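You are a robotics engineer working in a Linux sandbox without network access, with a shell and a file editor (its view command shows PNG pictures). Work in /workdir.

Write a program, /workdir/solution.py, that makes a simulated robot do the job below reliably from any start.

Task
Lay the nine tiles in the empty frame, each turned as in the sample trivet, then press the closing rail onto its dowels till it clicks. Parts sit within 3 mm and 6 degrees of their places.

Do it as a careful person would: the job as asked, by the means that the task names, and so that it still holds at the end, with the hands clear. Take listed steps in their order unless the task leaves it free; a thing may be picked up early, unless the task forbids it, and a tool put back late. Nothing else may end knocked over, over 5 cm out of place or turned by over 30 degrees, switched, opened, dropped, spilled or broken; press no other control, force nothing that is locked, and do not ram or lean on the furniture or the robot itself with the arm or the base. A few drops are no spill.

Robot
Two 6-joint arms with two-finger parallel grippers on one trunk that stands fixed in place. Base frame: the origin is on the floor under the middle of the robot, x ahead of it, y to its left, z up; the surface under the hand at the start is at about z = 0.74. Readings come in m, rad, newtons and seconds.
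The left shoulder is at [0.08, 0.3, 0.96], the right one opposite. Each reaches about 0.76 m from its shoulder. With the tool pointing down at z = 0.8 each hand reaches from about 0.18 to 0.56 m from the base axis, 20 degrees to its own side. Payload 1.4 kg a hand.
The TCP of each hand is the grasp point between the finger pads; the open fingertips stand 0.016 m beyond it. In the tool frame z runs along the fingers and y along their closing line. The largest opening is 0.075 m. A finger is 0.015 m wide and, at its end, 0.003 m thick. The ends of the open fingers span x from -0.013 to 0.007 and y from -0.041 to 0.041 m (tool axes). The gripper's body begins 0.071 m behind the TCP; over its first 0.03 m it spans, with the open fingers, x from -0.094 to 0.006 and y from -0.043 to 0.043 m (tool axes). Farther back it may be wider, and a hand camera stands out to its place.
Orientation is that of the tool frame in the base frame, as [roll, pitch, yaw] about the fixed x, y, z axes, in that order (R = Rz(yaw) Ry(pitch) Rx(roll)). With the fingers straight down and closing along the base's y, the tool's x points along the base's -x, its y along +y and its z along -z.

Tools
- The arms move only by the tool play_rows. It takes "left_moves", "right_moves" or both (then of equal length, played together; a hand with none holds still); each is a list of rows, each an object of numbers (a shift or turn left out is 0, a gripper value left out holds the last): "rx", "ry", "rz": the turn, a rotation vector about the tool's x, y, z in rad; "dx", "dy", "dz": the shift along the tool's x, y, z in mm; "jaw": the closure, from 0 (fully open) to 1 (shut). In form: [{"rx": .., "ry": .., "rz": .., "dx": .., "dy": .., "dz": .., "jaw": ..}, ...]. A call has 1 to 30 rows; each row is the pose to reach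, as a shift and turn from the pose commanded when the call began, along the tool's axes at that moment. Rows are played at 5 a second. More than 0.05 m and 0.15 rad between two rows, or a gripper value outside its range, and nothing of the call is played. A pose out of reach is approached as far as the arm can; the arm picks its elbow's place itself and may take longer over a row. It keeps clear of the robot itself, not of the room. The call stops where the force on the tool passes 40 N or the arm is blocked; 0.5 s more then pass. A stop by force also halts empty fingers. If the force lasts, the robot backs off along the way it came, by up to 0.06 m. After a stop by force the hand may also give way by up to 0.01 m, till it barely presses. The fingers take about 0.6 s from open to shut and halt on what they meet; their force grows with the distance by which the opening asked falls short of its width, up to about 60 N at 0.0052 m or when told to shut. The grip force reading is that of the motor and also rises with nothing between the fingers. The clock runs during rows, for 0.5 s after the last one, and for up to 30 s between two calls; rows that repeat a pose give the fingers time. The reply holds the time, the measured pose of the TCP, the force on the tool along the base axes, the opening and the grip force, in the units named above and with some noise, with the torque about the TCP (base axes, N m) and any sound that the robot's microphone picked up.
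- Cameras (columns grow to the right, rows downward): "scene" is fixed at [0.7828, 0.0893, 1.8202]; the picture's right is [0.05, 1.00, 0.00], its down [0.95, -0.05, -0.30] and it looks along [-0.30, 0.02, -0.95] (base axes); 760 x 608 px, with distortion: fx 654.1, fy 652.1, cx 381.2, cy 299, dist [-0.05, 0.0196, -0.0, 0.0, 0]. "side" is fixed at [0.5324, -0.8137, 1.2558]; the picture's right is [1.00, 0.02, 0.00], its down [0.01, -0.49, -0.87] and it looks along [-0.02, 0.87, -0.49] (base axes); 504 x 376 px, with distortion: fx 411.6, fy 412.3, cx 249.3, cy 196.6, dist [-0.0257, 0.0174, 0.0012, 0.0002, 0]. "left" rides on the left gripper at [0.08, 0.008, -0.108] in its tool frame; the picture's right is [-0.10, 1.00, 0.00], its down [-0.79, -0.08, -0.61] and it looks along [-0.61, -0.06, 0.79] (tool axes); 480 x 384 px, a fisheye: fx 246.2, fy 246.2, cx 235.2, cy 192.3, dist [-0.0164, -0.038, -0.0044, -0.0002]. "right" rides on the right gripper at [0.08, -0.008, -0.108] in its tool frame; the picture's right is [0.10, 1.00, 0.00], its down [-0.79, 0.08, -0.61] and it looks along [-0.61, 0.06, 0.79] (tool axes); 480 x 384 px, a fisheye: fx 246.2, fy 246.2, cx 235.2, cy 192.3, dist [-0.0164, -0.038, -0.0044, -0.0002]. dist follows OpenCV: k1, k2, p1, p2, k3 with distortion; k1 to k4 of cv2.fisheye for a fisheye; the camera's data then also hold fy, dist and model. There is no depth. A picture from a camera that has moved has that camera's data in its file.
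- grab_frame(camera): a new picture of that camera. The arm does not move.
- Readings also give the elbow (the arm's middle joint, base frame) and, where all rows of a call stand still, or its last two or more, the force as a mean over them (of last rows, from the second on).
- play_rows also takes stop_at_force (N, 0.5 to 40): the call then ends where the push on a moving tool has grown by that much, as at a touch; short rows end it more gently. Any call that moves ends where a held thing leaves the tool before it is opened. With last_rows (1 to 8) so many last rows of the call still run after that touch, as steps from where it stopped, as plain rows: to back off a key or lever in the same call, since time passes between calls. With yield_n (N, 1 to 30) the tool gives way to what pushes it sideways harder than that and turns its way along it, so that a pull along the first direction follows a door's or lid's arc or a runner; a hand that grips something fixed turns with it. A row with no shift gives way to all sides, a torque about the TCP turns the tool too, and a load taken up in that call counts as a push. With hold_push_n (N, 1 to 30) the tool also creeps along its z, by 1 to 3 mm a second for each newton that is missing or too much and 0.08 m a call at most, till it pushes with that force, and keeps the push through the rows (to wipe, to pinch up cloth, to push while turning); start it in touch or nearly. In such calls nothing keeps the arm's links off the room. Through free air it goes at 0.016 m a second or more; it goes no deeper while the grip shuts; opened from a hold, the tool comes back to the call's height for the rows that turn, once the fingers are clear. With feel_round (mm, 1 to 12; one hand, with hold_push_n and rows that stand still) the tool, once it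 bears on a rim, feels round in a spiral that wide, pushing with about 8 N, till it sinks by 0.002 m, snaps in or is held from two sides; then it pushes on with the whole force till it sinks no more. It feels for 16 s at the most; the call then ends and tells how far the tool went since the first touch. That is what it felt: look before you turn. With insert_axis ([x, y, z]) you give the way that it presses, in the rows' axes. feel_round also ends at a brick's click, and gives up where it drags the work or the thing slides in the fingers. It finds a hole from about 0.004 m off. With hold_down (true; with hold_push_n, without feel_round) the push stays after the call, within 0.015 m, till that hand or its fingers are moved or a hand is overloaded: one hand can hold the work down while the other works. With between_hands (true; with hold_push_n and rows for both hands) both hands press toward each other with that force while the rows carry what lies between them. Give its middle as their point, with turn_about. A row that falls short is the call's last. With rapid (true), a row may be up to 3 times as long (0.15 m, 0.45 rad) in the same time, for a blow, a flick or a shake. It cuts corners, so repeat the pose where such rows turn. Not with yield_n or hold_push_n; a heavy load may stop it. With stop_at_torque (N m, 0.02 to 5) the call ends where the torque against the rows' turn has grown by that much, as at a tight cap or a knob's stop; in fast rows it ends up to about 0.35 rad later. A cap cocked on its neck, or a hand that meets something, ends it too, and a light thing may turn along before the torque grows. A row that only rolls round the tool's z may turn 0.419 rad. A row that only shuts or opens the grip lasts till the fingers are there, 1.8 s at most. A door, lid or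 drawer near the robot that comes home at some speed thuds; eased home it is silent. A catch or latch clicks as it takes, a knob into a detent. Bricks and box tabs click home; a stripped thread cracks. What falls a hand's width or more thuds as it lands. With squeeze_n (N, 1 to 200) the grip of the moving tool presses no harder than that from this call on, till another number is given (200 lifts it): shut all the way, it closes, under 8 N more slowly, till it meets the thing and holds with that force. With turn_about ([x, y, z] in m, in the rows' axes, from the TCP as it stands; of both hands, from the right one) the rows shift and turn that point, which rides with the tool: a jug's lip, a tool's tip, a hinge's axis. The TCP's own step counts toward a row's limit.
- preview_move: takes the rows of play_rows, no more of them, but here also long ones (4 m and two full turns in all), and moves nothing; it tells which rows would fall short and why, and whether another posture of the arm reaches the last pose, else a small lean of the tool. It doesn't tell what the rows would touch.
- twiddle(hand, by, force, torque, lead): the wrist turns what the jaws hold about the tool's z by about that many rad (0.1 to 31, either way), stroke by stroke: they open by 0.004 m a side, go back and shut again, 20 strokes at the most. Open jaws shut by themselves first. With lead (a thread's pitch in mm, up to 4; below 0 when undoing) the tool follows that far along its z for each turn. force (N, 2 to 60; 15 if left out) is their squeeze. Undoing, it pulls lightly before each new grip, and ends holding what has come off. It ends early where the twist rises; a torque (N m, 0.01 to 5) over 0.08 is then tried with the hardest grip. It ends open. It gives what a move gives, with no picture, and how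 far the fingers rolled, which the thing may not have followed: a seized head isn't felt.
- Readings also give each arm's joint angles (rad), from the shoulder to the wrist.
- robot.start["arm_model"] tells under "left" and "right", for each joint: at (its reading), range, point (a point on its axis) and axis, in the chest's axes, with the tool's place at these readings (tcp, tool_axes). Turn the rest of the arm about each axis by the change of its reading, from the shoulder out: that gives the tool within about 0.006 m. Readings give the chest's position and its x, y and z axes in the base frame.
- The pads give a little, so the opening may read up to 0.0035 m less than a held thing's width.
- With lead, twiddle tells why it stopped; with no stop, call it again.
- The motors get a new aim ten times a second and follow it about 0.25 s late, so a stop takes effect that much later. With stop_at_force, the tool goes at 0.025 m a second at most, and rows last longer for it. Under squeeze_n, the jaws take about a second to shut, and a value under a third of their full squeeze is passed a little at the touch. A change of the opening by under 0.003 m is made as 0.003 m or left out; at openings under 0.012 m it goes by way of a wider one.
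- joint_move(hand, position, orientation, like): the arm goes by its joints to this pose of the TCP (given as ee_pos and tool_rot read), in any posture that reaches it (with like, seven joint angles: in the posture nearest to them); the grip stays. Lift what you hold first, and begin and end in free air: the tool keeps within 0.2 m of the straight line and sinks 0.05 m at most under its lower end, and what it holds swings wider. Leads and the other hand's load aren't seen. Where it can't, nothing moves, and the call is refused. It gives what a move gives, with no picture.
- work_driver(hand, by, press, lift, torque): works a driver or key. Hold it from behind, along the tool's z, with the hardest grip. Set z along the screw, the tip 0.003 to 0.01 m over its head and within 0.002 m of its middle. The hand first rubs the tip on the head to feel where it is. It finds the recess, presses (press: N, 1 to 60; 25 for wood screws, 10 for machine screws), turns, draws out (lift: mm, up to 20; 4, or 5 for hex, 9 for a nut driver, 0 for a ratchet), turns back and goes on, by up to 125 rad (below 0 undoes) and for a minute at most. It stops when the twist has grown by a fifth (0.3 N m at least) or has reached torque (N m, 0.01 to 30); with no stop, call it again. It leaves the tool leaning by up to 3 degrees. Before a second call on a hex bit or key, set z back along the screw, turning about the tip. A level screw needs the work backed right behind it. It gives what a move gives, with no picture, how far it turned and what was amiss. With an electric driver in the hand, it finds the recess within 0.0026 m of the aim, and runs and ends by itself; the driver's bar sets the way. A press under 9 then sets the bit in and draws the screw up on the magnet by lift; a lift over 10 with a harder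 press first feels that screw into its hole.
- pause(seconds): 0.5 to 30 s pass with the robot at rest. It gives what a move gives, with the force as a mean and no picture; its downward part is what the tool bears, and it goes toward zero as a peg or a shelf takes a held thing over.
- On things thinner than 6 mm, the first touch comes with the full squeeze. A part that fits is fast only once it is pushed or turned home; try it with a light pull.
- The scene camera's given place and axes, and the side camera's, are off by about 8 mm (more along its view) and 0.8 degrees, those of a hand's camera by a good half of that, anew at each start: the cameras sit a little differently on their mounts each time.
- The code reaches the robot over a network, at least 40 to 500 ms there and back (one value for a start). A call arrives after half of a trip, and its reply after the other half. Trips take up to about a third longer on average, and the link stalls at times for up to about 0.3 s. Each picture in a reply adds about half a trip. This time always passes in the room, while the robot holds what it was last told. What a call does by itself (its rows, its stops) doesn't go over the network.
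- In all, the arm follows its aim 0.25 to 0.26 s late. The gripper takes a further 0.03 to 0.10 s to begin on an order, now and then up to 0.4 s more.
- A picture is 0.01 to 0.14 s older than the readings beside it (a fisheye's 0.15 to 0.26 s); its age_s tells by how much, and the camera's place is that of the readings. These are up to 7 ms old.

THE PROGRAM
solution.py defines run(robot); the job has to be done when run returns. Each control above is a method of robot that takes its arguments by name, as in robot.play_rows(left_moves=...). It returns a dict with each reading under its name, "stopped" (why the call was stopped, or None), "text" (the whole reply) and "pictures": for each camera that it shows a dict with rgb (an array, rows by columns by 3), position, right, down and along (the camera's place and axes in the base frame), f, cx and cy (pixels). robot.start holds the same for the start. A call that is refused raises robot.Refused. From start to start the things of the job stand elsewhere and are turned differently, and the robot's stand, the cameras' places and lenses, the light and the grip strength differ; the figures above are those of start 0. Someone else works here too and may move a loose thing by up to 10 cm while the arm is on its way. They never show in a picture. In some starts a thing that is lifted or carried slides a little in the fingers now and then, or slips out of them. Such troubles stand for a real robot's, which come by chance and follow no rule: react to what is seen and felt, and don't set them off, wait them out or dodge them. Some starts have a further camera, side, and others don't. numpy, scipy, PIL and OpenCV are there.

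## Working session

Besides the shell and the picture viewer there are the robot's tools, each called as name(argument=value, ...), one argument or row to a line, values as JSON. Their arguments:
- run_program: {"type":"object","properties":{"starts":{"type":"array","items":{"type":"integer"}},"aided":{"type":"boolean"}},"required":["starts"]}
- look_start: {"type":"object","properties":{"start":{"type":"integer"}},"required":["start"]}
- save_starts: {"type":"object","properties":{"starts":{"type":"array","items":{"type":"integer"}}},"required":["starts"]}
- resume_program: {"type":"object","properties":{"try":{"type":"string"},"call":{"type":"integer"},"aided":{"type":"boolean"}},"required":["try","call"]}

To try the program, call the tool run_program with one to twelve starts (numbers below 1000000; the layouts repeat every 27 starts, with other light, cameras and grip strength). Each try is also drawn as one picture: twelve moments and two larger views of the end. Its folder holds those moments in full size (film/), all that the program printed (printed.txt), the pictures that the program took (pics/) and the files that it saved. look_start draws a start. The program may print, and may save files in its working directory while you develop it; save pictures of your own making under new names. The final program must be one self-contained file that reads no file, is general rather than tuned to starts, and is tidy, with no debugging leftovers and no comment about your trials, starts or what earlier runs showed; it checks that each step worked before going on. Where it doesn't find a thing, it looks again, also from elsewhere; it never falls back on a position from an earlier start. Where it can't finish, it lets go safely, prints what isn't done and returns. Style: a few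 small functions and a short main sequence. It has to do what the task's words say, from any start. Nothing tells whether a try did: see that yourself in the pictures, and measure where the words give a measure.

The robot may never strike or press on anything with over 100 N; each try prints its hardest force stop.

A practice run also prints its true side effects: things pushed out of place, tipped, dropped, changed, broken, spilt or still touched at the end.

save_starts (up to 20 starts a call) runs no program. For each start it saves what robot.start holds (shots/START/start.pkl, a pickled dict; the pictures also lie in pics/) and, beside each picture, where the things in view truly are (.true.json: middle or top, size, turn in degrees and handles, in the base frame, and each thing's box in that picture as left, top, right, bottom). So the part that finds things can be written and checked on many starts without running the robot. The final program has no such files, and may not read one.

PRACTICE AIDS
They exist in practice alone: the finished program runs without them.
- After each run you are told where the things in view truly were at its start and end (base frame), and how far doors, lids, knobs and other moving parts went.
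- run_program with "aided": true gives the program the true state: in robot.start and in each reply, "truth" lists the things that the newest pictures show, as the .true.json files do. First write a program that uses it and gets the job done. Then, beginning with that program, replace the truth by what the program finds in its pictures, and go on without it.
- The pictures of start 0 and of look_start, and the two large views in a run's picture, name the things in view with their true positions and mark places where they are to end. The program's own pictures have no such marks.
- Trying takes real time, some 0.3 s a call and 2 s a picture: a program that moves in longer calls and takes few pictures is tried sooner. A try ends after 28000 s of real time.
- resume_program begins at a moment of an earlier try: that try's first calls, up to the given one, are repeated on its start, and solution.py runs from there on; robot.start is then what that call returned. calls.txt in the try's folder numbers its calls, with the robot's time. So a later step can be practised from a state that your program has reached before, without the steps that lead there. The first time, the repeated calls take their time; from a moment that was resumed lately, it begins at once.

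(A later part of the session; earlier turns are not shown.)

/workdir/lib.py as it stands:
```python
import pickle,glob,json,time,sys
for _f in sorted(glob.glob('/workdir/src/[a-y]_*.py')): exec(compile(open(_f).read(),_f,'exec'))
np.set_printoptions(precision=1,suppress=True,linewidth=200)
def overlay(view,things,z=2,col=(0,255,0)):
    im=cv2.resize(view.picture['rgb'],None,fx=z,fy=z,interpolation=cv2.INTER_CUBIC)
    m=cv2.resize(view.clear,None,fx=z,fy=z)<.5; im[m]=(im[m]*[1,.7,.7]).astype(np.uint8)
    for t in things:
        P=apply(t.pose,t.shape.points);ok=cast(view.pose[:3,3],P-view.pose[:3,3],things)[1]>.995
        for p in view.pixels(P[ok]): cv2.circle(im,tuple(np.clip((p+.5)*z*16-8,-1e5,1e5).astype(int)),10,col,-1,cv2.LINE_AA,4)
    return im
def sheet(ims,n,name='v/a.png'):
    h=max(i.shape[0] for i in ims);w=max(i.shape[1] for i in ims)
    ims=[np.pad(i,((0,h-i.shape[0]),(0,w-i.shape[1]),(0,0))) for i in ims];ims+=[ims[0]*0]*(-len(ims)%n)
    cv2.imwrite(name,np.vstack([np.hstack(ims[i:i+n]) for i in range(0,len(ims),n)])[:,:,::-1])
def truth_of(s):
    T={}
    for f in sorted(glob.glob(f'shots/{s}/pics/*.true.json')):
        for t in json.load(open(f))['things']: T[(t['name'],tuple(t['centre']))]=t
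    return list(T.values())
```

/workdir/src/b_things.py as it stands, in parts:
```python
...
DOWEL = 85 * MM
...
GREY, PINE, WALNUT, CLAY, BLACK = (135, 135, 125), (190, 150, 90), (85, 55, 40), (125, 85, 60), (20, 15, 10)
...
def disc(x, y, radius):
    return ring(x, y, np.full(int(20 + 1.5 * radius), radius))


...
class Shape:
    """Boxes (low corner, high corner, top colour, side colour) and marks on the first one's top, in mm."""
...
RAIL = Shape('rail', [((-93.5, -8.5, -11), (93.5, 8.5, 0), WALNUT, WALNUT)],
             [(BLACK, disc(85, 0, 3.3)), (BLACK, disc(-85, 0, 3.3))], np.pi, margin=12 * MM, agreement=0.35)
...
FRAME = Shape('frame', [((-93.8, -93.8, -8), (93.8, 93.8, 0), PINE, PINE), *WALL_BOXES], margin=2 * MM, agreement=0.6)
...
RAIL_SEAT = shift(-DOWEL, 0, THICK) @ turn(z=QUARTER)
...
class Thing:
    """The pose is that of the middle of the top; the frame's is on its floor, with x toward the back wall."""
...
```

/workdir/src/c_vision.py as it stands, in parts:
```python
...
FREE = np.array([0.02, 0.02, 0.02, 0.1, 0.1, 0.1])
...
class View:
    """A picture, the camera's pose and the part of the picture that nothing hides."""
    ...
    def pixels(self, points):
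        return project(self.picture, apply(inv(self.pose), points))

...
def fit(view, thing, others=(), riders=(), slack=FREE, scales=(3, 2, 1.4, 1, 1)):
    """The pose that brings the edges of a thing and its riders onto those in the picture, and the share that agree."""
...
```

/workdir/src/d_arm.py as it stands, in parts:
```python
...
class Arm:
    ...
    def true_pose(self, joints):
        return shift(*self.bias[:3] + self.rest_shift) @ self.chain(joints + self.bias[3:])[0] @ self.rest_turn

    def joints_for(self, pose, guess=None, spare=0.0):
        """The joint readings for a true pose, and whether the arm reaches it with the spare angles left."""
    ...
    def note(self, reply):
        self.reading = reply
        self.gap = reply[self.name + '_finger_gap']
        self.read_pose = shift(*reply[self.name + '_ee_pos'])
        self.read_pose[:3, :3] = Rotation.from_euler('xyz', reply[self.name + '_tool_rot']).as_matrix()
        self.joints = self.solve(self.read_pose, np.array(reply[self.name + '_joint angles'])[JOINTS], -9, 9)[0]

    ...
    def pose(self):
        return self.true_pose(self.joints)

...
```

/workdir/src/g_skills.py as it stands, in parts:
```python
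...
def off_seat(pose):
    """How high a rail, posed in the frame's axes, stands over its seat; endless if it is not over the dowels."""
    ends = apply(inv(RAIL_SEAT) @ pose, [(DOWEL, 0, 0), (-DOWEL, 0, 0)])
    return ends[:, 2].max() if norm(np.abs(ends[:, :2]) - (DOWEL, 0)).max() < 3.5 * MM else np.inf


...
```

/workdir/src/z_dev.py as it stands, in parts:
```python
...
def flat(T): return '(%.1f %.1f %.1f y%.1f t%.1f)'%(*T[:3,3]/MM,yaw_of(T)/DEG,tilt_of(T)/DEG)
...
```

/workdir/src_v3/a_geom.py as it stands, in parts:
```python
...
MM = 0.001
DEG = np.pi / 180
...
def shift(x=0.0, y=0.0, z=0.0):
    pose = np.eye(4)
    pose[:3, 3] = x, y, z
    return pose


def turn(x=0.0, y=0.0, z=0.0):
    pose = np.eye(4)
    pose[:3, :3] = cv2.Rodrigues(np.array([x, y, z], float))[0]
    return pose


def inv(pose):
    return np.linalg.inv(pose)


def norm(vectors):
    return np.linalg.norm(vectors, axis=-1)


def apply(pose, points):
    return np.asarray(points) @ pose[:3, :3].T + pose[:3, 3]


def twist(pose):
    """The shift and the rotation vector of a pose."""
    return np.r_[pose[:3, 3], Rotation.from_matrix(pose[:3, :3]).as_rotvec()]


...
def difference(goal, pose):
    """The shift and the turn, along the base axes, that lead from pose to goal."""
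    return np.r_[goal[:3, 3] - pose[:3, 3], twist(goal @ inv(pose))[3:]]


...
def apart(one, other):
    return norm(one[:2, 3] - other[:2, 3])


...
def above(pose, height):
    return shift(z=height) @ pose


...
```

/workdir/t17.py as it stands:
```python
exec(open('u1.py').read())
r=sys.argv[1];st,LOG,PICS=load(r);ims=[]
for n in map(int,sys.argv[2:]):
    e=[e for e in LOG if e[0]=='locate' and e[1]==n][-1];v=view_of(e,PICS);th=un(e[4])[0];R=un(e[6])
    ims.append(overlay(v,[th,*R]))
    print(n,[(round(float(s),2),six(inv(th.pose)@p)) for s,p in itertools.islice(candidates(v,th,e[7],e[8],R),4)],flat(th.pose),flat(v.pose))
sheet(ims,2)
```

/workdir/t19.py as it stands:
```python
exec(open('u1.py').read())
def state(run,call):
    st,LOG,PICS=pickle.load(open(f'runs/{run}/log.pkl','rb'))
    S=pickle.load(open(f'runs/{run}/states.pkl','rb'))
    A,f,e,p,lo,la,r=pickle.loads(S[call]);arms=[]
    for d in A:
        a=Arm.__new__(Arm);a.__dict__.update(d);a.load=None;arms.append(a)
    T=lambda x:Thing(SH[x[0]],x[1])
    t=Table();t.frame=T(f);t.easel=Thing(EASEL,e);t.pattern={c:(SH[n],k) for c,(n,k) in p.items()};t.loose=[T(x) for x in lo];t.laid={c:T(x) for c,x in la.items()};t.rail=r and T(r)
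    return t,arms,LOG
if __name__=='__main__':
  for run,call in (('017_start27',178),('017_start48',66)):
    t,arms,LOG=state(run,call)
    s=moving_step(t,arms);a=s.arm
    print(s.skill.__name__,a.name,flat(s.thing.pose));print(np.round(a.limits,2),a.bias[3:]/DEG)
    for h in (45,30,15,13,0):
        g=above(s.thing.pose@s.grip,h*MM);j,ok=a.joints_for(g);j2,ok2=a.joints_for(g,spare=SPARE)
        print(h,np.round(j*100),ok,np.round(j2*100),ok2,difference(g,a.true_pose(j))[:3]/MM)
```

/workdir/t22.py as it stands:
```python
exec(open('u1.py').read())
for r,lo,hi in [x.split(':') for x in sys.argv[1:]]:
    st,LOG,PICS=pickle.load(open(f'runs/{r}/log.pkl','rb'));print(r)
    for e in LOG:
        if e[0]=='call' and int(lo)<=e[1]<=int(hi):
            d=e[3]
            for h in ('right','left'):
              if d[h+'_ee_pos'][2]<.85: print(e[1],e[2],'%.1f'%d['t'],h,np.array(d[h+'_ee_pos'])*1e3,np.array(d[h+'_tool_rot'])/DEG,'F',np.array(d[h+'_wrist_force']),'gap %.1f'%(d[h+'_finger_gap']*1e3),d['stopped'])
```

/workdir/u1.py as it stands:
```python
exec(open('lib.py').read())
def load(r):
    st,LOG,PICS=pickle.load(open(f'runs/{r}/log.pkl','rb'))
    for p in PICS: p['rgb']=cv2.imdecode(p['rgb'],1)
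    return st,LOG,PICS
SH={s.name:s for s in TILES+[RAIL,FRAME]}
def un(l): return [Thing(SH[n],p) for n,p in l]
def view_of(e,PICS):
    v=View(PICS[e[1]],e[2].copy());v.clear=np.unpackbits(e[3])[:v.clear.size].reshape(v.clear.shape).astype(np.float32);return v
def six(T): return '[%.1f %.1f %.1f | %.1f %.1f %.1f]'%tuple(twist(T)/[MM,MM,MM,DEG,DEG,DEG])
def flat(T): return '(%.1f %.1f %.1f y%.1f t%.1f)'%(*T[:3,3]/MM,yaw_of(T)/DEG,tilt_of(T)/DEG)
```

resume_program(
  try="017_start37",
  call=493,
  aided=true,
)

```text
start 37: the program ran to its end; ended at 1124 s after 30 calls; force stops 0; side effects: none; picture: runs/018_start37/film.png
truly, at the start (base frame, m): green tile middle [0.417, 0.207, 0.745], turned 86.0 degrees; yellow tile middle [0.379, -0.384, 0.745], turned -170.0 degrees; blue tile middle [0.654, 0.054, 0.745], turned 115.0 degrees; yellow tile middle [0.634, -0.345, 0.745], turned -22.0 degrees; blue tile middle [0.491, -0.385, 0.745], turned -163.0 degrees; yellow tile middle [0.576, 0.179, 0.745], turned 113.0 degrees; blue tile middle [0.635, -0.11, 0.745], turned -95.0 degrees; yellow tile middle [0.283, 0.033, 0.745], turned 104.0 degrees; blue tile middle [0.454, 0.026, 0.745], turned -148.0 degrees; closing rail middle [0.402, -0.291, 0.745], turned 165.0 degrees; empty trivet frame middle [0.48, -0.15, 0.75], turned -90.0 degrees
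truly, at the end (base frame, m): green tile middle [0.482, -0.15, 0.756], turned 0.0 degrees; yellow tile middle [0.532, -0.149, 0.756], turned -90.0 degrees; blue tile middle [0.432, -0.098, 0.756], turned 90.0 degrees; yellow tile middle [0.481, -0.201, 0.756], turned 180.0 degrees; blue tile middle [0.431, -0.201, 0.756], turned 180.0 degrees; yellow tile middle [0.431, -0.15, 0.756], turned 90.0 degrees; blue tile middle [0.531, -0.201, 0.756], turned -90.0 degrees; yellow tile middle [0.482, -0.098, 0.756], turned 0.0 degrees; blue tile middle [0.532, -0.099, 0.756], turned 0.0 degrees; closing rail middle [0.395, -0.149, 0.757], turned 90.0 degrees; empty trivet frame middle [0.48, -0.15, 0.75], turned -90.0 degrees; sample trivet middle [0.764, -0.15, 0.868], turned -90.0 degrees
-89.3 t1.3) off 3.4
 1106 TRUE 50 {'name': 'closing rail', 'centre': [0.395, -0.15, 0.758], 'size': [0.187, 0.017, 0.011], 'yaw': 90.0, 'tilt': 0, 'foot_top_z': [0.752, 0.763]}
 1106 TRUE 50 {'name': 'empty trivet frame', 'centre': [0.48, -0.15, 0.75], 'size': [0.187, 0.187, 0.02], 'yaw': -90.0, 'tilt': 0, 'foot_top_z': [0.74, 0.76]}
 1118    TEXT 26 ['heard: snap']
 1118 pressed -50 [-87.9 -48.1  11.9]
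 1124     p3 frame ag 0.86 [-0.2 2.2 -0.2 | -0.2 -0.2 0.1]
 1124     p3 rail ag 0.49 [-0.9 0.2 -1.2 | -0.0 -0.5 -0.1]
 1124    SEAT [-0.8  0.5  1.4 -0.8 -1.3 -0.7] 1.4
 1124    SEAT [-0.8  0.5  1.4 -0.8 -1.3 -0.7] 1.4
 1124    rail (-84.6 -0.8 11.4 y-89.4 t0.9) off 1.4
 1124 TRUE -50 {'name': 'closing rail', 'centre': [0.395, -0.149, 0.757], 'size': [0.187, 0.017, 0.011], 'yaw': 90.0, 'tilt': 0, 'foot_top_z': [0.751, 0.762]}
 1124 TRUE -50 {'name': 'empty trivet frame', 'centre': [0.48, -0.15, 0.75], 'size': [0.187, 0.187, 0.02], 'yaw': -90.0, 'tilt': 0, 'foot_top_z': [0.74, 0.76]}
```

```bash
cd /workdir; cut -c1-220 runs/018_start37/printed.txt
```

```text
 1067     p0 frame ag 0.87 [2.4 1.1 1.4 | -0.2 -0.8 -0.2]
 1067     p0 rail ag 0.74 [1.6 -1.0 2.5 | 0.7 -0.6 0.2]
 1067    SEAT [-1.6  1.2  3.7 -1.6  0.7  5.3] 5.3
 1067    SEAT [-1.6  1.2  3.7 -1.6  0.7  5.3] 5.3
 1067    rail (-86.0 -1.6 15.5 y-89.8 t0.9) off 5.3
 1067 TRUE before {'name': 'closing rail', 'centre': [0.394, -0.149, 0.761], 'size': [0.187, 0.017, 0.011], 'yaw': 89.0, 'tilt': 4, 'foot_top_z': [0.751, 0.772]}
 1067 TRUE before {'name': 'empty trivet frame', 'centre': [0.48, -0.15, 0.75], 'size': [0.187, 0.187, 0.02], 'yaw': -90.0, 'tilt': 0, 'foot_top_z': [0.74, 0.76]}
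 1081 pressed -50 [-82.4 -47.7  19.9]
 1086     p1 frame ag 0.90 [-1.2 1.0 0.2 | -0.3 0.0 -0.0]
 1086     p1 rail ag 0.82 [-1.6 1.1 -2.5 | -0.4 0.1 -0.1]
 1086    SEAT [-0.  -0.1  1.3 -0.  -0.1  2.6] 2.6
 1086    SEAT [-0.  -0.1  1.3 -0.  -0.1  2.6] 2.6
 1086    rail (-84.9 -0.0 13.0 y-90.0 t0.6) off 2.6
 1086 TRUE -50 {'name': 'closing rail', 'centre': [0.395, -0.15, 0.758], 'size': [0.187, 0.017, 0.011], 'yaw': 90.0, 'tilt': 0, 'foot_top_z': [0.752, 0.763]}
 1086 TRUE -50 {'name': 'empty trivet frame', 'centre': [0.48, -0.15, 0.75], 'size': [0.187, 0.187, 0.02], 'yaw': -90.0, 'tilt': 0, 'foot_top_z': [0.74, 0.76]}
 1101 pressed 50 [-84.3  51.3  13.3]
 1106     p2 frame ag 0.92 [0.8 -2.1 0.2 | 0.1 0.0 0.0]
 1106     p2 rail ag 0.76 [1.7 0.2 -0.4 | -0.9 1.7 0.6]
 1106    SEAT [-1.7  0.7  3.4 -1.7 -1.2 -0.3] 3.4
 1106    SEAT [-1.7  0.7  3.4 -1.7 -1.2 -0.3] 3.4
 1106    rail (-84.7 -1.7 12.6 y-89.3 t1.3) off 3.4
 1106 TRUE 50 {'name': 'closing rail', 'centre': [0.395, -0.15, 0.758], 'size': [0.187, 0.017, 0.011], 'yaw': 90.0, 'tilt': 0, 'foot_top_z': [0.752, 0.763]}
 1106 TRUE 50 {'name': 'empty trivet frame', 'centre': [0.48, -0.15, 0.75], 'size': [0.187, 0.187, 0.02], 'yaw': -90.0, 'tilt': 0, 'foot_top_z': [0.74, 0.76]}
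 1118    TEXT 26 ['heard: snap']
 1118 pressed -50 [-87.9 -48.1  11.9]
 1124     p3 frame ag 0.86 [-0.2 2.2 -0.2 | -0.2 -0.2 0.1]
 1124     p3 rail ag 0.49 [-0.9 0.2 -1.2 | -0.0 -0.5 -0.1]
 1124    SEAT [-0.8  0.5  1.4 -0.8 -1.3 -0.7] 1.4
 1124    SEAT [-0.8  0.5  1.4 -0.8 -1.3 -0.7] 1.4
 1124    rail (-84.6 -0.8 11.4 y-89.4 t0.9) off 1.4
 1124 TRUE -50 {'name': 'closing rail', 'centre': [0.395, -0.149, 0.757], 'size': [0.187, 0.017, 0.011], 'yaw': 90.0, 'tilt': 0, 'foot_top_z': [0.751, 0.762]}
 1124 TRUE -50 {'name': 'empty trivet frame', 'centre': [0.48, -0.15, 0.75], 'size': [0.187, 0.187, 0.02], 'yaw': -90.0, 'tilt': 0, 'foot_top_z': [0.74, 0.76]}



                                                                                                                                                                                                                            
```

```bash
cd /workdir; cat > t24.py <<'E'
exec(open('u1.py').read())
ON=np.array([0.15*MM,3*MM,2*MM,0.005,0.02,0.03])
def ends(p): return (apply(inv(RAIL_SEAT)@p,[(DOWEL,0,0),(-DOWEL,0,0)])[::1 if (inv(RAIL_SEAT)@p)[0,0]>0 else -1]-[(DOWEL,0,0),(-DOWEL,0,0)]).ravel()/MM
for r in sys.argv[1:]:
    st,LOG,PICS=load(r);k=0
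    for e in LOG:
        if e[0]=='locate' and e[4][0][0]=='rail' and e[9][0]==FREE[0] and e[10] is not None:
            others=un(e[5]);fr=[t for t in others if t.shape is FRAME][0]
            if off_seat(inv(fr.pose)@e[10])>.02 and apart(fr.pose@RAIL_SEAT,e[10])>.01: continue
            k+=1
            if k>5: break
            v=view_of(e,PICS);print(r,e[1],'free %.2f'%e[11],ends(inv(fr.pose)@e[10]))
            for z,t in ((1,0),(5.5,.058),(5.5,-.058)):
                p,a=fit(v,Thing(RAIL,fr.pose@RAIL_SEAT@shift(z=z*MM)@turn(y=t)),others,slack=ON)
                print('      %.2f'%a,ends(inv(fr.pose)@p))
E
timeout 500 python3 t24.py 018_start37 017_start37 017_start38 017_start42 017_start41 017_start35
```

```text
018_start37 0 free 0.74 [-1.6  1.2  3.7 -1.6  0.7  5.3]
      0.78 [-0.1  0.3  1.8  0.   1.9  7.9]
      0.77 [-0.1  0.3  1.6  0.1  2.2  8.6]
      0.71 [-0.3  3.4  9.9 -0.2  1.8  7.6]
018_start37 1 free 0.82 [-0.  -0.1  1.3 -0.  -0.1  2.6]
      0.80 [-0.  -0.1  1.3 -0.  -0.3  2.2]
      0.71 [-0.1 -0.1  1.5  0.   2.1  8.1]
      0.64 [-0.1  2.8  9.   0.  -0.1  2.6]
018_start37 2 free 0.76 [-1.7  0.7  3.4 -1.7 -1.2 -0.3]
      0.77 [-0.  -0.2  1.  -0.  -0.1  2.3]
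      0.74 [-0.1 -0.1  1.2 -0.1  0.1  3.2]
      0.68 [-0.1  3.1  9.6  0.   0.   2.7]
018_start37 3 free 0.49 [-0.8  0.5  1.4 -0.8 -1.3 -0.7]
      0.49 [-0.   0.2  0.4  0.  -0.7  0.7]
      0.50 [-0.1  0.4  1.   0.1  2.4  9.5]
      0.48 [-0.1  3.1  8.6  0.1 -0.5  1.2]
017_start37 154 free 0.75 [-2.   1.2  4.  -2.   0.4  4.2]
      0.77 [-0.1  0.1  1.7  0.   1.9  7.6]
      0.77 [-0.1  0.1  1.5  0.   2.1  8.1]
      0.70 [-0.2  3.1  9.8 -0.2  1.8  7.4]
017_start37 155 free 0.74 [-1.6  1.4  3.4 -1.6  1.2  5.4]
      0.75 [-0.1  0.3  1.6  0.   2.4  7.9]
      0.76 [-0.1  0.3  1.4  0.1  2.6  8.5]
      0.71 [-0.2  3.3  9.5 -0.2  2.3  7.7]
017_start37 156 free 0.84 [-1.2  1.1  2.8 -1.2  2.   6.5]
      0.86 [-0.1  0.4  1.5  0.   2.5  8.2]
      0.87 [-0.1  0.3  1.3  0.1  2.8  8.8]
      0.76 [-0.3  3.4  9.8 -0.2  2.5  8. ]
017_start37 157 free 0.84 [-1.2  1.   2.9 -1.1  2.2  6.7]
      0.83 [-0.1  0.4  1.8  0.   2.8  8.3]
      0.85 [-0.1  0.3  1.5  0.1  3.   8.9]
      0.73 [-0.3  3.4  9.8 -0.2  2.7  8. ]
017_start37 160 free 0.85 [-1.2  1.3  3.1 -1.2  2.7  6.4]
      0.85 [-0.1  0.5  1.9  0.   3.2  8.1]
      0.81 [-0.1  0.4  1.7  0.1  3.5  8.8]
      0.68 [-0.3  3.3 10.1 -0.2  3.2  7.8]
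017_start38 144 free 0.71 [-0.6  0.4  2.2 -0.6 -0.5  0.6]
      0.70 [-0.   0.1  1.3 -0.   0.   1.4]
      0.49 [-0.1  0.3  1.6  0.1  2.7  8.1]
      0.62 [-0.1  3.6  9.8  0.1  0.3  2. ]
017_start38 145 free 0.45 [2.  1.  3.1 2.  0.9 3.9]
      0.49 [-0.  -0.  -0.  -0.  -0.3  0.4]
      0.41 [-0.2  0.2  0.6  0.1  3.3  9.9]
      0.44 [-0.1  3.2  8.3  0.1 -0.1  1. ]
017_start38 146 free 0.49 [ 0.1 -0.1 -0.2  0.1 -0.2  0.3]
      0.49 [-0.   0.2  0.  -0.  -0.1  0.2]
      0.46 [-0.1  0.4  0.6  0.1  3.1  9.1]
      0.47 [-0.1  3.2  8.4  0.1  0.1  0.8]
017_start42 167 free 0.83 [ 0.4 -0.6  1.   0.4  0.7  2.8]
      0.81 [ 0.  -0.3  1.6  0.   0.2  1.7]
      0.65 [-0.1 -0.2  1.9  0.   2.4  6.9]
      0.67 [-0.1  2.7  8.2  0.1  0.3  2. ]
017_start42 168 free 0.48 [-1.5  0.3  3.1 -1.5 -0.7 -1.9]
      0.53 [-0.  -0.7  0.5 -0.   0.2  0.2]
      0.56 [-0.1 -0.5  1.1  0.1  3.7  8.8]
      0.50 [-0.1  3.2  9.9  0.1  0.4  0.8]
017_start42 169 free 0.45 [-1.3  0.3  2.3 -1.3 -0.6 -1.5]
      0.48 [-0.  -0.5  0.1 -0.   0.1  0.3]
      0.43 [-0.2 -0.3  0.7  0.1  3.8  8.8]
      0.50 [-0.1  3.7  9.7  0.1  0.3  0.9]
017_start41 173 free 0.82 [ 1.4 -0.3  0.   1.5  0.7  3.9]
      0.83 [ 0.   0.4  2.   0.  -0.4  1.4]
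      0.71 [-0.   0.5  2.3  0.1  2.6  8.4]
      0.65 [ 0.1  0.8  3.5  0.1 -0.2  1.4]
017_start41 174 free 0.45 [ 1.1 -0.8 -1.4  1.2  0.9  2.4]
      0.49 [-0.  -0.3  0.1 -0.   0.2  0.5]
      0.59 [-0.2  0.1  0.6  0.1  3.7  9.5]
      0.46 [-0.1  3.3  9.1  0.1  0.4  1.1]
017_start35 167 free 0.86 [-1.   0.4  2.6 -1.   0.1  1.1]
      0.83 [-0.  -0.4  1.  -0.   0.4  2.1]
      0.72 [-0.1 -0.3  1.2  0.   3.1  8.1]
      0.63 [-0.1  3.3  9.4  0.   0.7  2.5]
017_start35 168 free 0.49 [-1.2  0.1  2.1 -1.2 -0.5 -1.8]
      0.52 [-0.  -0.6  0.4 -0.   0.1  0.2]
      0.55 [-0.2 -0.4  0.9  0.1  4.1  9.7]
      0.42 [-0.1  3.4  9.7  0.1  0.3  0.8]
```

```bash
cd /workdir; grep -n -m1 -B22 -A14 "stops so far" runs/017_start38/printed.txt | cut -c1-260
```

```text
350-  636 MAP frame (526.2 -90.1 750.0 y-0.1 t0.0) missing [0, 0, 0, 0] call 351
351-  636 STEP spread_row right frame (526.2 -90.1 750.0 y-0.1 t0.0) lean 20 -> (-1, 0) 
352-  643     p111 frame ag 0.89 [0.4 -1.7 -1.7 | 0.1 0.3 -0.1]
353-  643     p111 blue tile ag 0.93 [-0.1 0.2 -0.0 | 0.3 0.1 0.2]
354-  643     p111 blue tile ag 0.93 [0.2 -0.1 -0.2 | -0.4 0.1 0.1]
355-  643    tile (-48.8 43.7 11.0 y90.0 t0.0) (-48.8 -41.6 11.0 y180.0 t0.0) tips [-44.7   2.8  28.4]
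356-  648    gap asked 36.0 got 35.7 F 0.1
357-  650    gap asked 43.0 got 42.7 F 0.1
358-  656    gap asked 49.0 got 44.7 F 0.1
359-  660     p112 frame ag 0.90 [0.4 -0.4 1.3 | 0.0 -0.0 0.0]
360-  660     p112 blue tile ag 0.91 [0.4 -0.2 -0.3 | 0.2 0.1 -0.1]
361-  660     p112 blue tile ag 0.98 [0.0 0.4 -0.1 | -0.4 -0.2 0.1]
362-  660    tile (-48.8 51.2 11.0 y89.8 t0.0) (-48.9 -51.3 11.0 y180.0 t0.0) tips [-46.9  -0.7  47.7]
363-  660 STATE at call 362
364-  667 MAP frame (526.3 -90.2 750.0 y0.0 t0.0) missing [0, 0, 0, 0] call 364
365-  667 STEP put_down left yellow tile (540.1 319.6 751.0 y-88.8 t0.0) lean 20 -> None (320.0 0.0 751.0 y-179.9 t0.0)
366-  679     p114 yellow tile ag 0.94 [-0.5 -5.1 -6.1 | 0.2 0.5 -0.2]
367-  682     p115 yellow tile ag 0.93 [-0.3 -0.5 0.1 | -0.0 0.1 0.2]
368-  688     p116 yellow tile ag 0.86 [0.5 0.8 1.4 | 0.0 -0.2 0.0]
369-  688    grip (-0.6 -13.8 -6.6 y91.3 t160.0) gap 49.1 F 29.4
370-Trying again: the left arm does not reach a place.
371-  690    gap asked 37.5 got 37.7 F 0.0
372:  700    TEXT 378 ['stops so far: 1, the hardest at 40 N', 'stopped in row 6 (left hand): the force on the tool passed its limit at 40 N (the readings are from after the stop); the commanded pose is now the measured one']
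373-  701    TEXT 379 ['stops so far: 1, the hardest at 40 N']
374-  708    TEXT 380 ['stops so far: 1, the hardest at 40 N']
375-  709    TEXT 381 ['stops so far: 1, the hardest at 40 N']
376-  710    TEXT 382 ['stops so far: 1, the hardest at 40 N']
377-  710 STATE at call 382
378-  714    TEXT 384 ['stops so far: 1, the hardest at 40 N']
379-  720    TEXT 385 ['stops so far: 1, the hardest at 40 N']
380-  720     p118 frame ag 0.90 [-1.9 2.2 -1.6 | -0.2 -0.3 0.2]
381-  720     p118 green tile ag 0.91 [-0.7 0.1 0.4 | 0.1 0.7 0.1]
382-  720     p118 blue tile ag 0.91 [-0.3 1.0 1.1 | 0.7 0.5 -0.2]
383-  720     p118 blue tile ag 0.96 [0.1 0.0 0.1 | -0.5 -0.2 0.2]
384-  720    tile (1.0 1.2 11.0 y-0.1 t0.0) (-48.7 51.3 11.0 y89.9 t0.0) (-48.8 -51.4 11.0 y-179.9 t0.0) tips [-128.7   -1.3   63.3]
385-  727    TEXT 387 ['stops so far: 1, the hardest at 40 N']
386-  727 MAP frame (526.2 -90.2 750.0 y0.1 t0.0) missing [0, 0, 0, 0] call 387
```

```bash
cd /workdir; grep -h -B7 -A3 "does not show in the fingers" runs/017_start39/printed.txt | cut -c1-200; echo; grep -h "Trying again" runs/017*/printed.txt | sort | uniq -c
```

```text
  826 STEP set_rail right rail (382.0 -277.5 751.0 y-4.0 t0.0) lean 0 -> None (-85.0 0.0 11.0 y90.0 t0.0)
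  831     p142 rail ag 0.89 [-0.5 -1.3 3.6 | 0.5 3.6 -0.0]
  833     p143 rail ag 0.86 [-2.9 0.1 -0.4 | 0.6 0.6 0.2]
  835    gap asked 41.0 got 40.6 F 0.1
  842     p144 rail ag 0.53 [-0.1 -0.0 -1.1 | -0.3 -1.0 -0.1]
  842    grip (0.1 0.1 -4.4 y-34.0 t179.0) gap 16.2 F 26.7
  848     p145 rail ag 0.32 NOT FOUND
Trying again: the rail does not show in the fingers.
  862    gap asked 33.2 got 33.3 F 0.0
  872 STATE at call 506
  881     p147 frame ag 0.91 [4.8 2.4 6.4 | -0.9 -4.2 -0.4]

      1 Trying again: nothing that is needed is in sight and in reach.
      5 Trying again: the blue tile does not lie where it was.
     35 Trying again: the left arm does not reach a place.
      1 Trying again: the left arm stopped: stopped in row 12 (left hand): the held thing left the tool; the commanded pose is now the measured one.
      1 Trying again: the left arm stopped: stopped in row 6 (left hand): the held thing left the tool; the commanded pose is now the measured one.
      1 Trying again: the rail does not click home.
      2 Trying again: the rail does not lie where it was.
      1 Trying again: the rail does not show in the fingers.
      3 Trying again: the rail is not on its dowels.
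      1 Trying again: the right arm does not reach a place.
      1 Trying again: the right arm stopped: stopped in row 6 (right hand): the held thing left the tool; the commanded pose is now the measured one.
```

```bash
cd /workdir; timeout 100 python3 t22.py 017_start38:370:382; timeout 200 python3 t17.py 017_start39 144 145; sed -n 40,60p runs/017_start41/printed.txt | grep STEP; sed -n 74,90p runs/017_start41/printed.txt
```

```text
017_start38
370 play_rows 683.5 left [529.8 306.1 758.1] [-180.    21.2 -179.9] F [ 0.2 -0.4  1.1] gap 75.0 None
371 play_rows 685.9 left [530.7 306.3 757.5] [ 179.8   21.5 -179.9] F [2.1 0.6 2.6] gap 49.1 None
372 play_rows 687.9 left [528.7 307.7 803.6] [ 179.7   21.6 -179.9] F [ 0.   0.4 -2.4] gap 49.1 None
374 play_rows 689.8 left [528.9 307.6 803.7] [ 179.7   21.6 -179.9] F [ 0.6 -0.3 -2.2] gap 49.1 None
375 joint_move 690.8 left [529.  307.6 803.9] [ 179.7   21.6 -179.9] F [-0.3 -0.1 -3.2] gap 49.1 None
376 play_rows 692.3 left [527.5 307.1 808.4] [179.4  21.5 179.9] F [-0.7  0.1 -2.6] gap 49.1 None
377 play_rows 697.6 left [367.6 207.8 801.8] [177.7  21.1  88.6] F [ 4.8 -0.5 -2.6] gap 49.1 None
378 play_rows 699.5 left [367.9 208.1 758. ] [178.1  20.9  88.8] F [-0.4  0.4  0.6] gap 49.1 stopped in row 6 (left hand): the force on the tool passed its limit at 40 N (the readings are from after the stop); the commanded pose is now the measured one
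379 play_rows 701.0 left [368.8 208.2 758.1] [177.9  20.9  88.8] F [1.1 0.6 0.1] gap 57.3 None
144 [(0.78, '[15.6 -0.0 0.0 | 0.0 0.0 0.0]')] (382.6 -276.5 796.1 y-4.2 t0.5) (302.7 -278.8 922.3 y92.8 t142.1)
145 [(0.5, '[6.3 -3.1 0.0 | -0.0 0.0 0.0]')] (467.2 -53.3 783.9 y89.5 t0.1) (474.1 -130.5 912.7 y-174.0 t143.2)
  113 STEP put_down right blue tile (362.7 106.6 751.0 y155.2 t0.0) lean 20 -> None (360.0 -200.0 751.0 y0.1 t0.0)
  163 STEP lay_tile right blue tile (353.5 -199.5 751.0 y0.0 t0.0) lean 20 -> (1, 1) (46.0 42.5 11.0 y0.0 t0.0)
  220 STATE at call 101
  232     p33 frame ag 0.89 [-3.1 2.6 -0.8 | 0.2 -0.1 0.3]
  232     p33 blue tile ag 0.87 [0.3 0.1 0.1 | 0.2 0.3 0.5]
  232    tile (50.7 -44.0 11.0 y-90.0 t0.0) tips [-123.6   -0.3   64. ]
  232     p33 blue tile ag 0.81 [-4.5 -2.0 0.8 | -0.1 -0.6 -0.1]
  239 MAP frame (525.5 -74.4 750.0 y0.4 t0.0) missing [0, 0, 0, 0] call 106
  239 STEP push_home right blue tile (573.9 -33.7 761.0 y6.1 t0.0) lean 30 -> (1, 1) 
  250     p34 frame ag 0.90 [1.1 -0.9 1.4 | -0.1 0.2 -0.0]
  250     p34 blue tile ag 0.93 [0.6 -0.1 -0.3 | 0.3 -0.9 0.0]
  250    tile (48.6 40.2 11.0 y5.6 t0.0) tips [ 8.4 41.8 25.6]
  255     p35 frame ag 0.86 [0.6 -1.8 -0.2 | -0.1 -0.2 -0.4]
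  255     p35 blue tile ag 0.90 [0.8 -0.7 -0.2 | 0.4 -0.4 -2.5]
  255    tile (50.4 39.5 11.0 y2.7 t0.0) tips [19.3 44.  10.8]
  257     p36 frame ag 0.87 [0.0 -0.2 -0.5 | -0.0 -0.1 -0.1]
  257     p36 blue tile ag 0.90 [0.4 -0.0 -0.2 | 0.6 -0.3 0.2]
  257    tile (50.5 39.4 11.0 y2.6 t0.0) tips [19.4 43.8 10.8]
  259     p37 frame ag 0.87 [-0.1 0.2 0.3 | 0.0 0.0 0.0]
```

View /workdir/v/a.png

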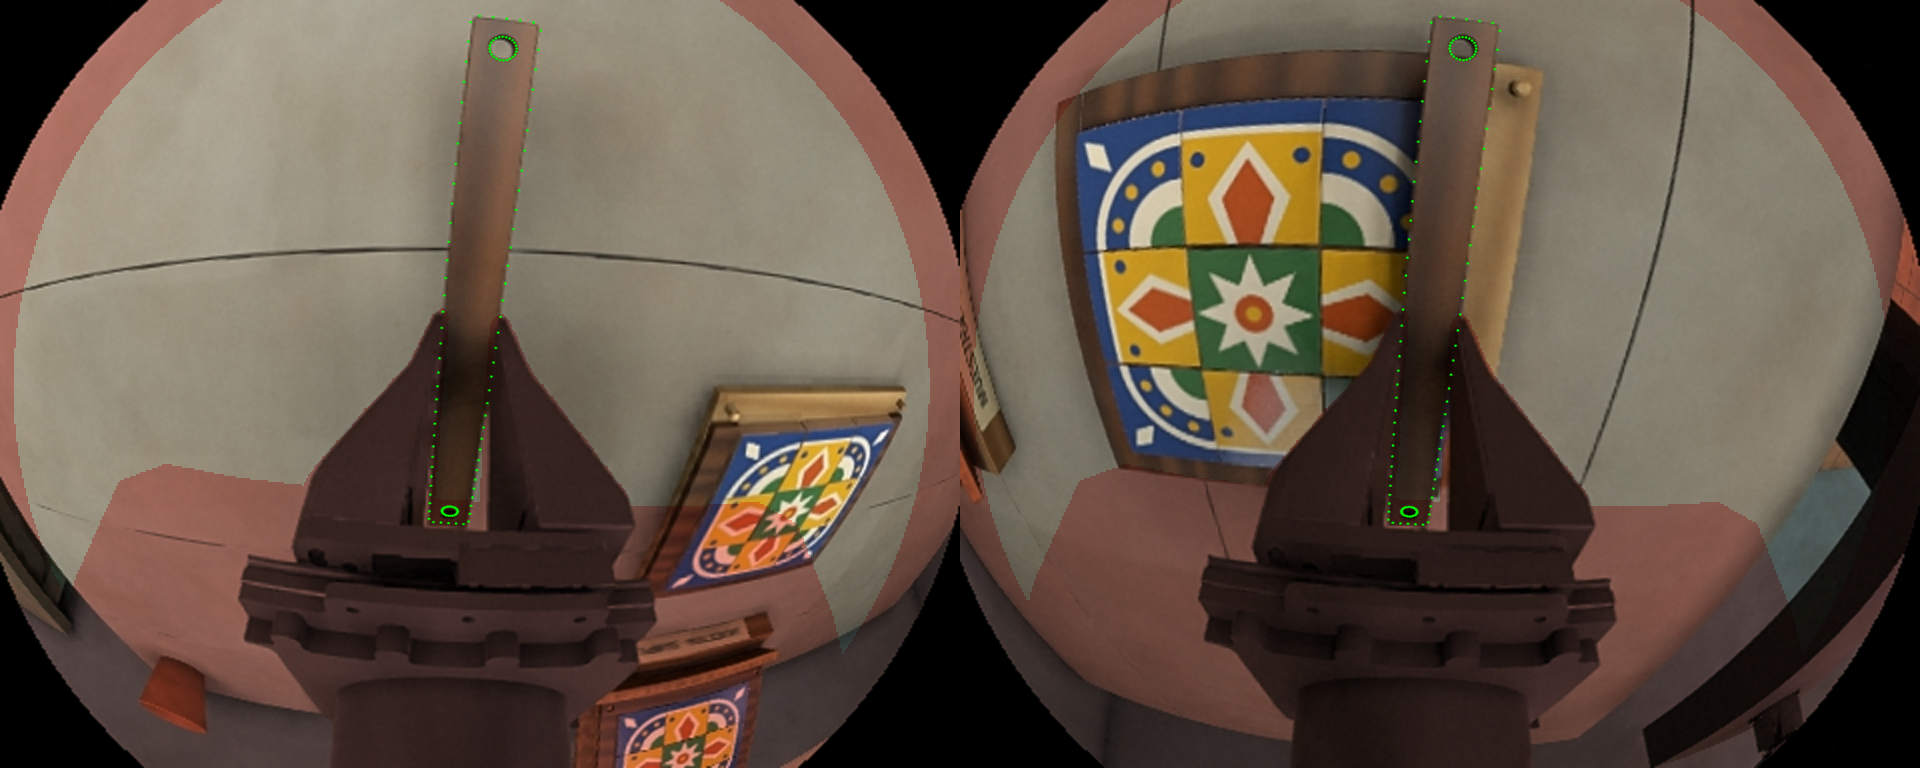

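```bash
cd /workdir; cat > t25.py <<'E'
exec(open('t19.py').read().split("if __name__")[0])
t,arms,LOG=state('017_start41',101);a=arms[0]
np.set_printoptions(precision=2)
for e in LOG:
    if e[0]=='call' and 88<=e[1]<=101:
        a.note(e[3]);print(e[1],e[2],'%.0f'%e[3]['t'],a.joints,flat(a.pose),'%.1f'%(a.gap*1e3))
        for h in (0,45):
            g=above(a.pose,h*MM);j,ok=a.joints_for(g);print('      ',h,j,ok,difference(g,a.true_pose(j))[:3]/MM)
E
timeout 200 python3 t25.py
```

```text
89 play_rows 200 [0.46 1.24 0.7  0.88 1.71 0.45] (552.5 -30.2 769.5 y-2.2 t160.2) 49.2
       0 [0.46 1.24 0.7  0.88 1.71 0.45] True [0. 0. 0.]
       45 [0.46 1.21 0.58 1.03 1.71 0.45] True [0.01 0.01 0.  ]
91 play_rows 202 [0.46 1.29 0.61 0.92 1.71 0.44] (557.6 -30.5 770.6 y-2.0 t160.3) 49.2
       0 [0.46 1.29 0.61 0.92 1.71 0.44] True [0.01 0.   0.  ]
       45 [0.46 1.28 0.45 1.1  1.71 0.44] False [1.49 0.76 2.1 ]
93 play_rows 204 [0.45 1.29 0.6  0.93 1.71 0.44] (558.6 -31.9 771.5 y-2.2 t160.3) 49.2
       0 [0.45 1.29 0.6  0.93 1.71 0.44] True [0.01 0.   0.  ]
       45 [0.45 1.28 0.45 1.1  1.71 0.44] False [3.   1.52 4.18]
94 play_rows 206 [0.46 1.29 0.59 0.93 1.71 0.44] (558.5 -31.4 769.7 y-3.0 t160.3) 49.2
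       0 [0.46 1.29 0.59 0.93 1.71 0.44] True [0.01 0.   0.  ]
       45 [0.46 1.29 0.45 1.1  1.71 0.44] False [4.81 2.44 6.58]
96 play_rows 208 [0.46 1.29 0.6  0.93 1.72 0.44] (558.3 -32.2 769.9 y-4.1 t160.3) 58.2
       0 [0.46 1.29 0.6  0.93 1.72 0.44] True [0.01 0.   0.  ]
       45 [0.46 1.29 0.45 1.1  1.72 0.44] False [3.98 2.01 5.47]
97 play_rows 210 [0.46 1.29 0.59 0.94 1.72 0.44] (558.5 -33.9 771.8 y-6.8 t160.3) 66.2
       0 [0.46 1.29 0.59 0.94 1.72 0.44] True [0.01 0.   0.  ]
       45 [0.46 1.29 0.45 1.12 1.72 0.44] False [ 7.49  3.79 10.05]
98 play_rows 216 [-0.62 -0.02  1.89  1.23  1.56 -0.61] (233.8 -434.0 969.3 y-134.3 t179.2) 66.2
       0 [-0.62 -0.02  1.89  1.23  1.56 -0.61] True [ 0. -0.  0.]
       45 [-0.62 -0.02  1.71  1.41  1.56 -0.61] True [ 0. -0.  0.]
99 play_rows 218 [-0.65 -0.02  1.88  1.23  1.56 -0.64] (229.9 -440.7 971.2 y-139.4 t179.1) 66.2
       0 [-0.65 -0.02  1.88  1.23  1.56 -0.64] True [ 0. -0.  0.]
       45 [-0.65 -0.01  1.7   1.41  1.56 -0.64] True [ 0. -0.  0.]
100 joint_move 219 [-0.65 -0.02  1.88  1.23  1.56 -0.64] (229.9 -440.7 971.3 y-146.1 t179.0) 66.2
       0 [-0.65 -0.02  1.88  1.23  1.56 -0.64] True [ 0. -0.  0.]
       45 [-0.65 -0.02  1.7   1.41  1.56 -0.64] True [ 0. -0.  0.]
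101 joint_move 220 [-0.65 -0.02  1.88  1.23  1.56 -0.64] (230.0 -440.7 971.3 y-144.1 t179.0) 66.2
       0 [-0.65 -0.02  1.88  1.23  1.56 -0.64] True [ 0. -0.  0.]
       45 [-0.65 -0.01  1.7   1.41  1.56 -0.64] True [ 0. -0.  0.]
```

```bash
cd /workdir; cat > t26.py <<'E'
exec(open('u1.py').read())
import os
if not os.path.exists('railset.pkl'):
    S=[]
    for r in sorted(glob.glob('runs/01[67]_*')):
        try: st,LOG,PICS=load(r[5:])
        except Exception: continue
        E=[e for e in LOG if e[0]=='locate' and e[4][0][0]=='rail' and (e[10] is not None or e[11]>.3)]
        for e in E[:8]+E[8:-3:4]+E[-3:]: S.append((r[5:],e,PICS[e[1]]))
    pickle.dump(S,open('railset.pkl','wb'))
S=pickle.load(open('railset.pkl','rb'));print(len(S))
for col,hole in (((85,55,40),BLACK),((105,70,50),BLACK),((120,82,60),BLACK),((135,95,70),BLACK)):
    R=Shape('rail',[((-93.5,-8.5,-11),(93.5,8.5,0),col,WALNUT)],[(hole,disc(85,0,3.3)),(hole,disc(-85,0,3.3))],np.pi,margin=12*MM)
    A=[];D=[]
    for r,e,p in S:
        v=view_of(e,{e[1]:p});ref=e[10] if e[10] is not None else e[4][0][1]
        q,a=fit(v,Thing(R,ref),un(e[5]),(),e[9],(1.4,1,1));A.append(a);D.append(twist(inv(ref)@q)/[MM,MM,MM,DEG,DEG,DEG])
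    print(col,np.percentile(A,[0,2,5,10,25,50,75])*100,np.mean(D,0).round(2),np.std(D,0).round(2),flush=True)
E
timeout 550 python3 t26.py
```

```text
291
(85, 55, 40) [ 0.   0.  40.3 47.6 57.3 68.2 75.5] [-0.   0.1 -0.  -0.   0.   0. ] [0.4 0.5 0.8 0.8 0.5 0.2]
(105, 70, 50) [ 0.   0.  37.2 48.5 58.9 68.5 77. ] [-0.   0.1 -0.2 -0.  -0.   0. ] [0.4 0.9 0.9 1.  0.5 0.2]
(120, 82, 60) [ 0.   0.  36.  48.5 59.1 67.3 76.1] [-0.1  0.1 -0.4  0.1 -0.1 -0. ] [0.6 0.9 0.9 1.  0.7 0.2]
(135, 95, 70) [ 0.   0.  38.1 49.5 58.5 67.8 76.8] [-0.   0.1 -0.4  0.1 -0.2 -0. ] [0.5 0.7 0.9 1.1 0.7 0.2]
```

```bash
cd /workdir; cat > t27.py <<'E'
exec(open('u1.py').read())
ims=[]
for r,n in (('017_start39',145),('017_start37',153),('017_start34',8),('017_start42',108),('017_start38',116),('017_start41',30)):
    st,LOG,PICS=load(r);S=pickle.load(open(f'runs/{r}/states.pkl','rb'))
    p=PICS[n];d=[e for e in LOG if e[0]=='call' and e[1]<p['call']][-1][3]
    h=min(('right','left'),key=lambda h:norm(np.array(d[h+'_ee_pos'])-p['position']))
    if S: mount=[a for a in pickle.loads(S[max(S)])[0] if a['name']==h][0]['mount']
    else: continue
    v=View(p,mount);im=(255*(cv2.resize(p['rgb'],None,fx=4,fy=4,interpolation=cv2.INTER_CUBIC)/255)**.6).astype(np.uint8)
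    for (x,z),c in (((10,-61),(0,255,0)),((10,-66),(255,255,0)),((10,-70),(255,0,0))):
        for q in v.pixels(MM*np.array([(x,y,z) for y in range(-70,71,3)])): cv2.circle(im,tuple(((q+.5)*4).astype(int)),2,c,-1)
    ims.append(im[850:1300,480:1440])
sheet(ims,2)
E
timeout 300 python3 t27.py
```

```text
(no output)
```

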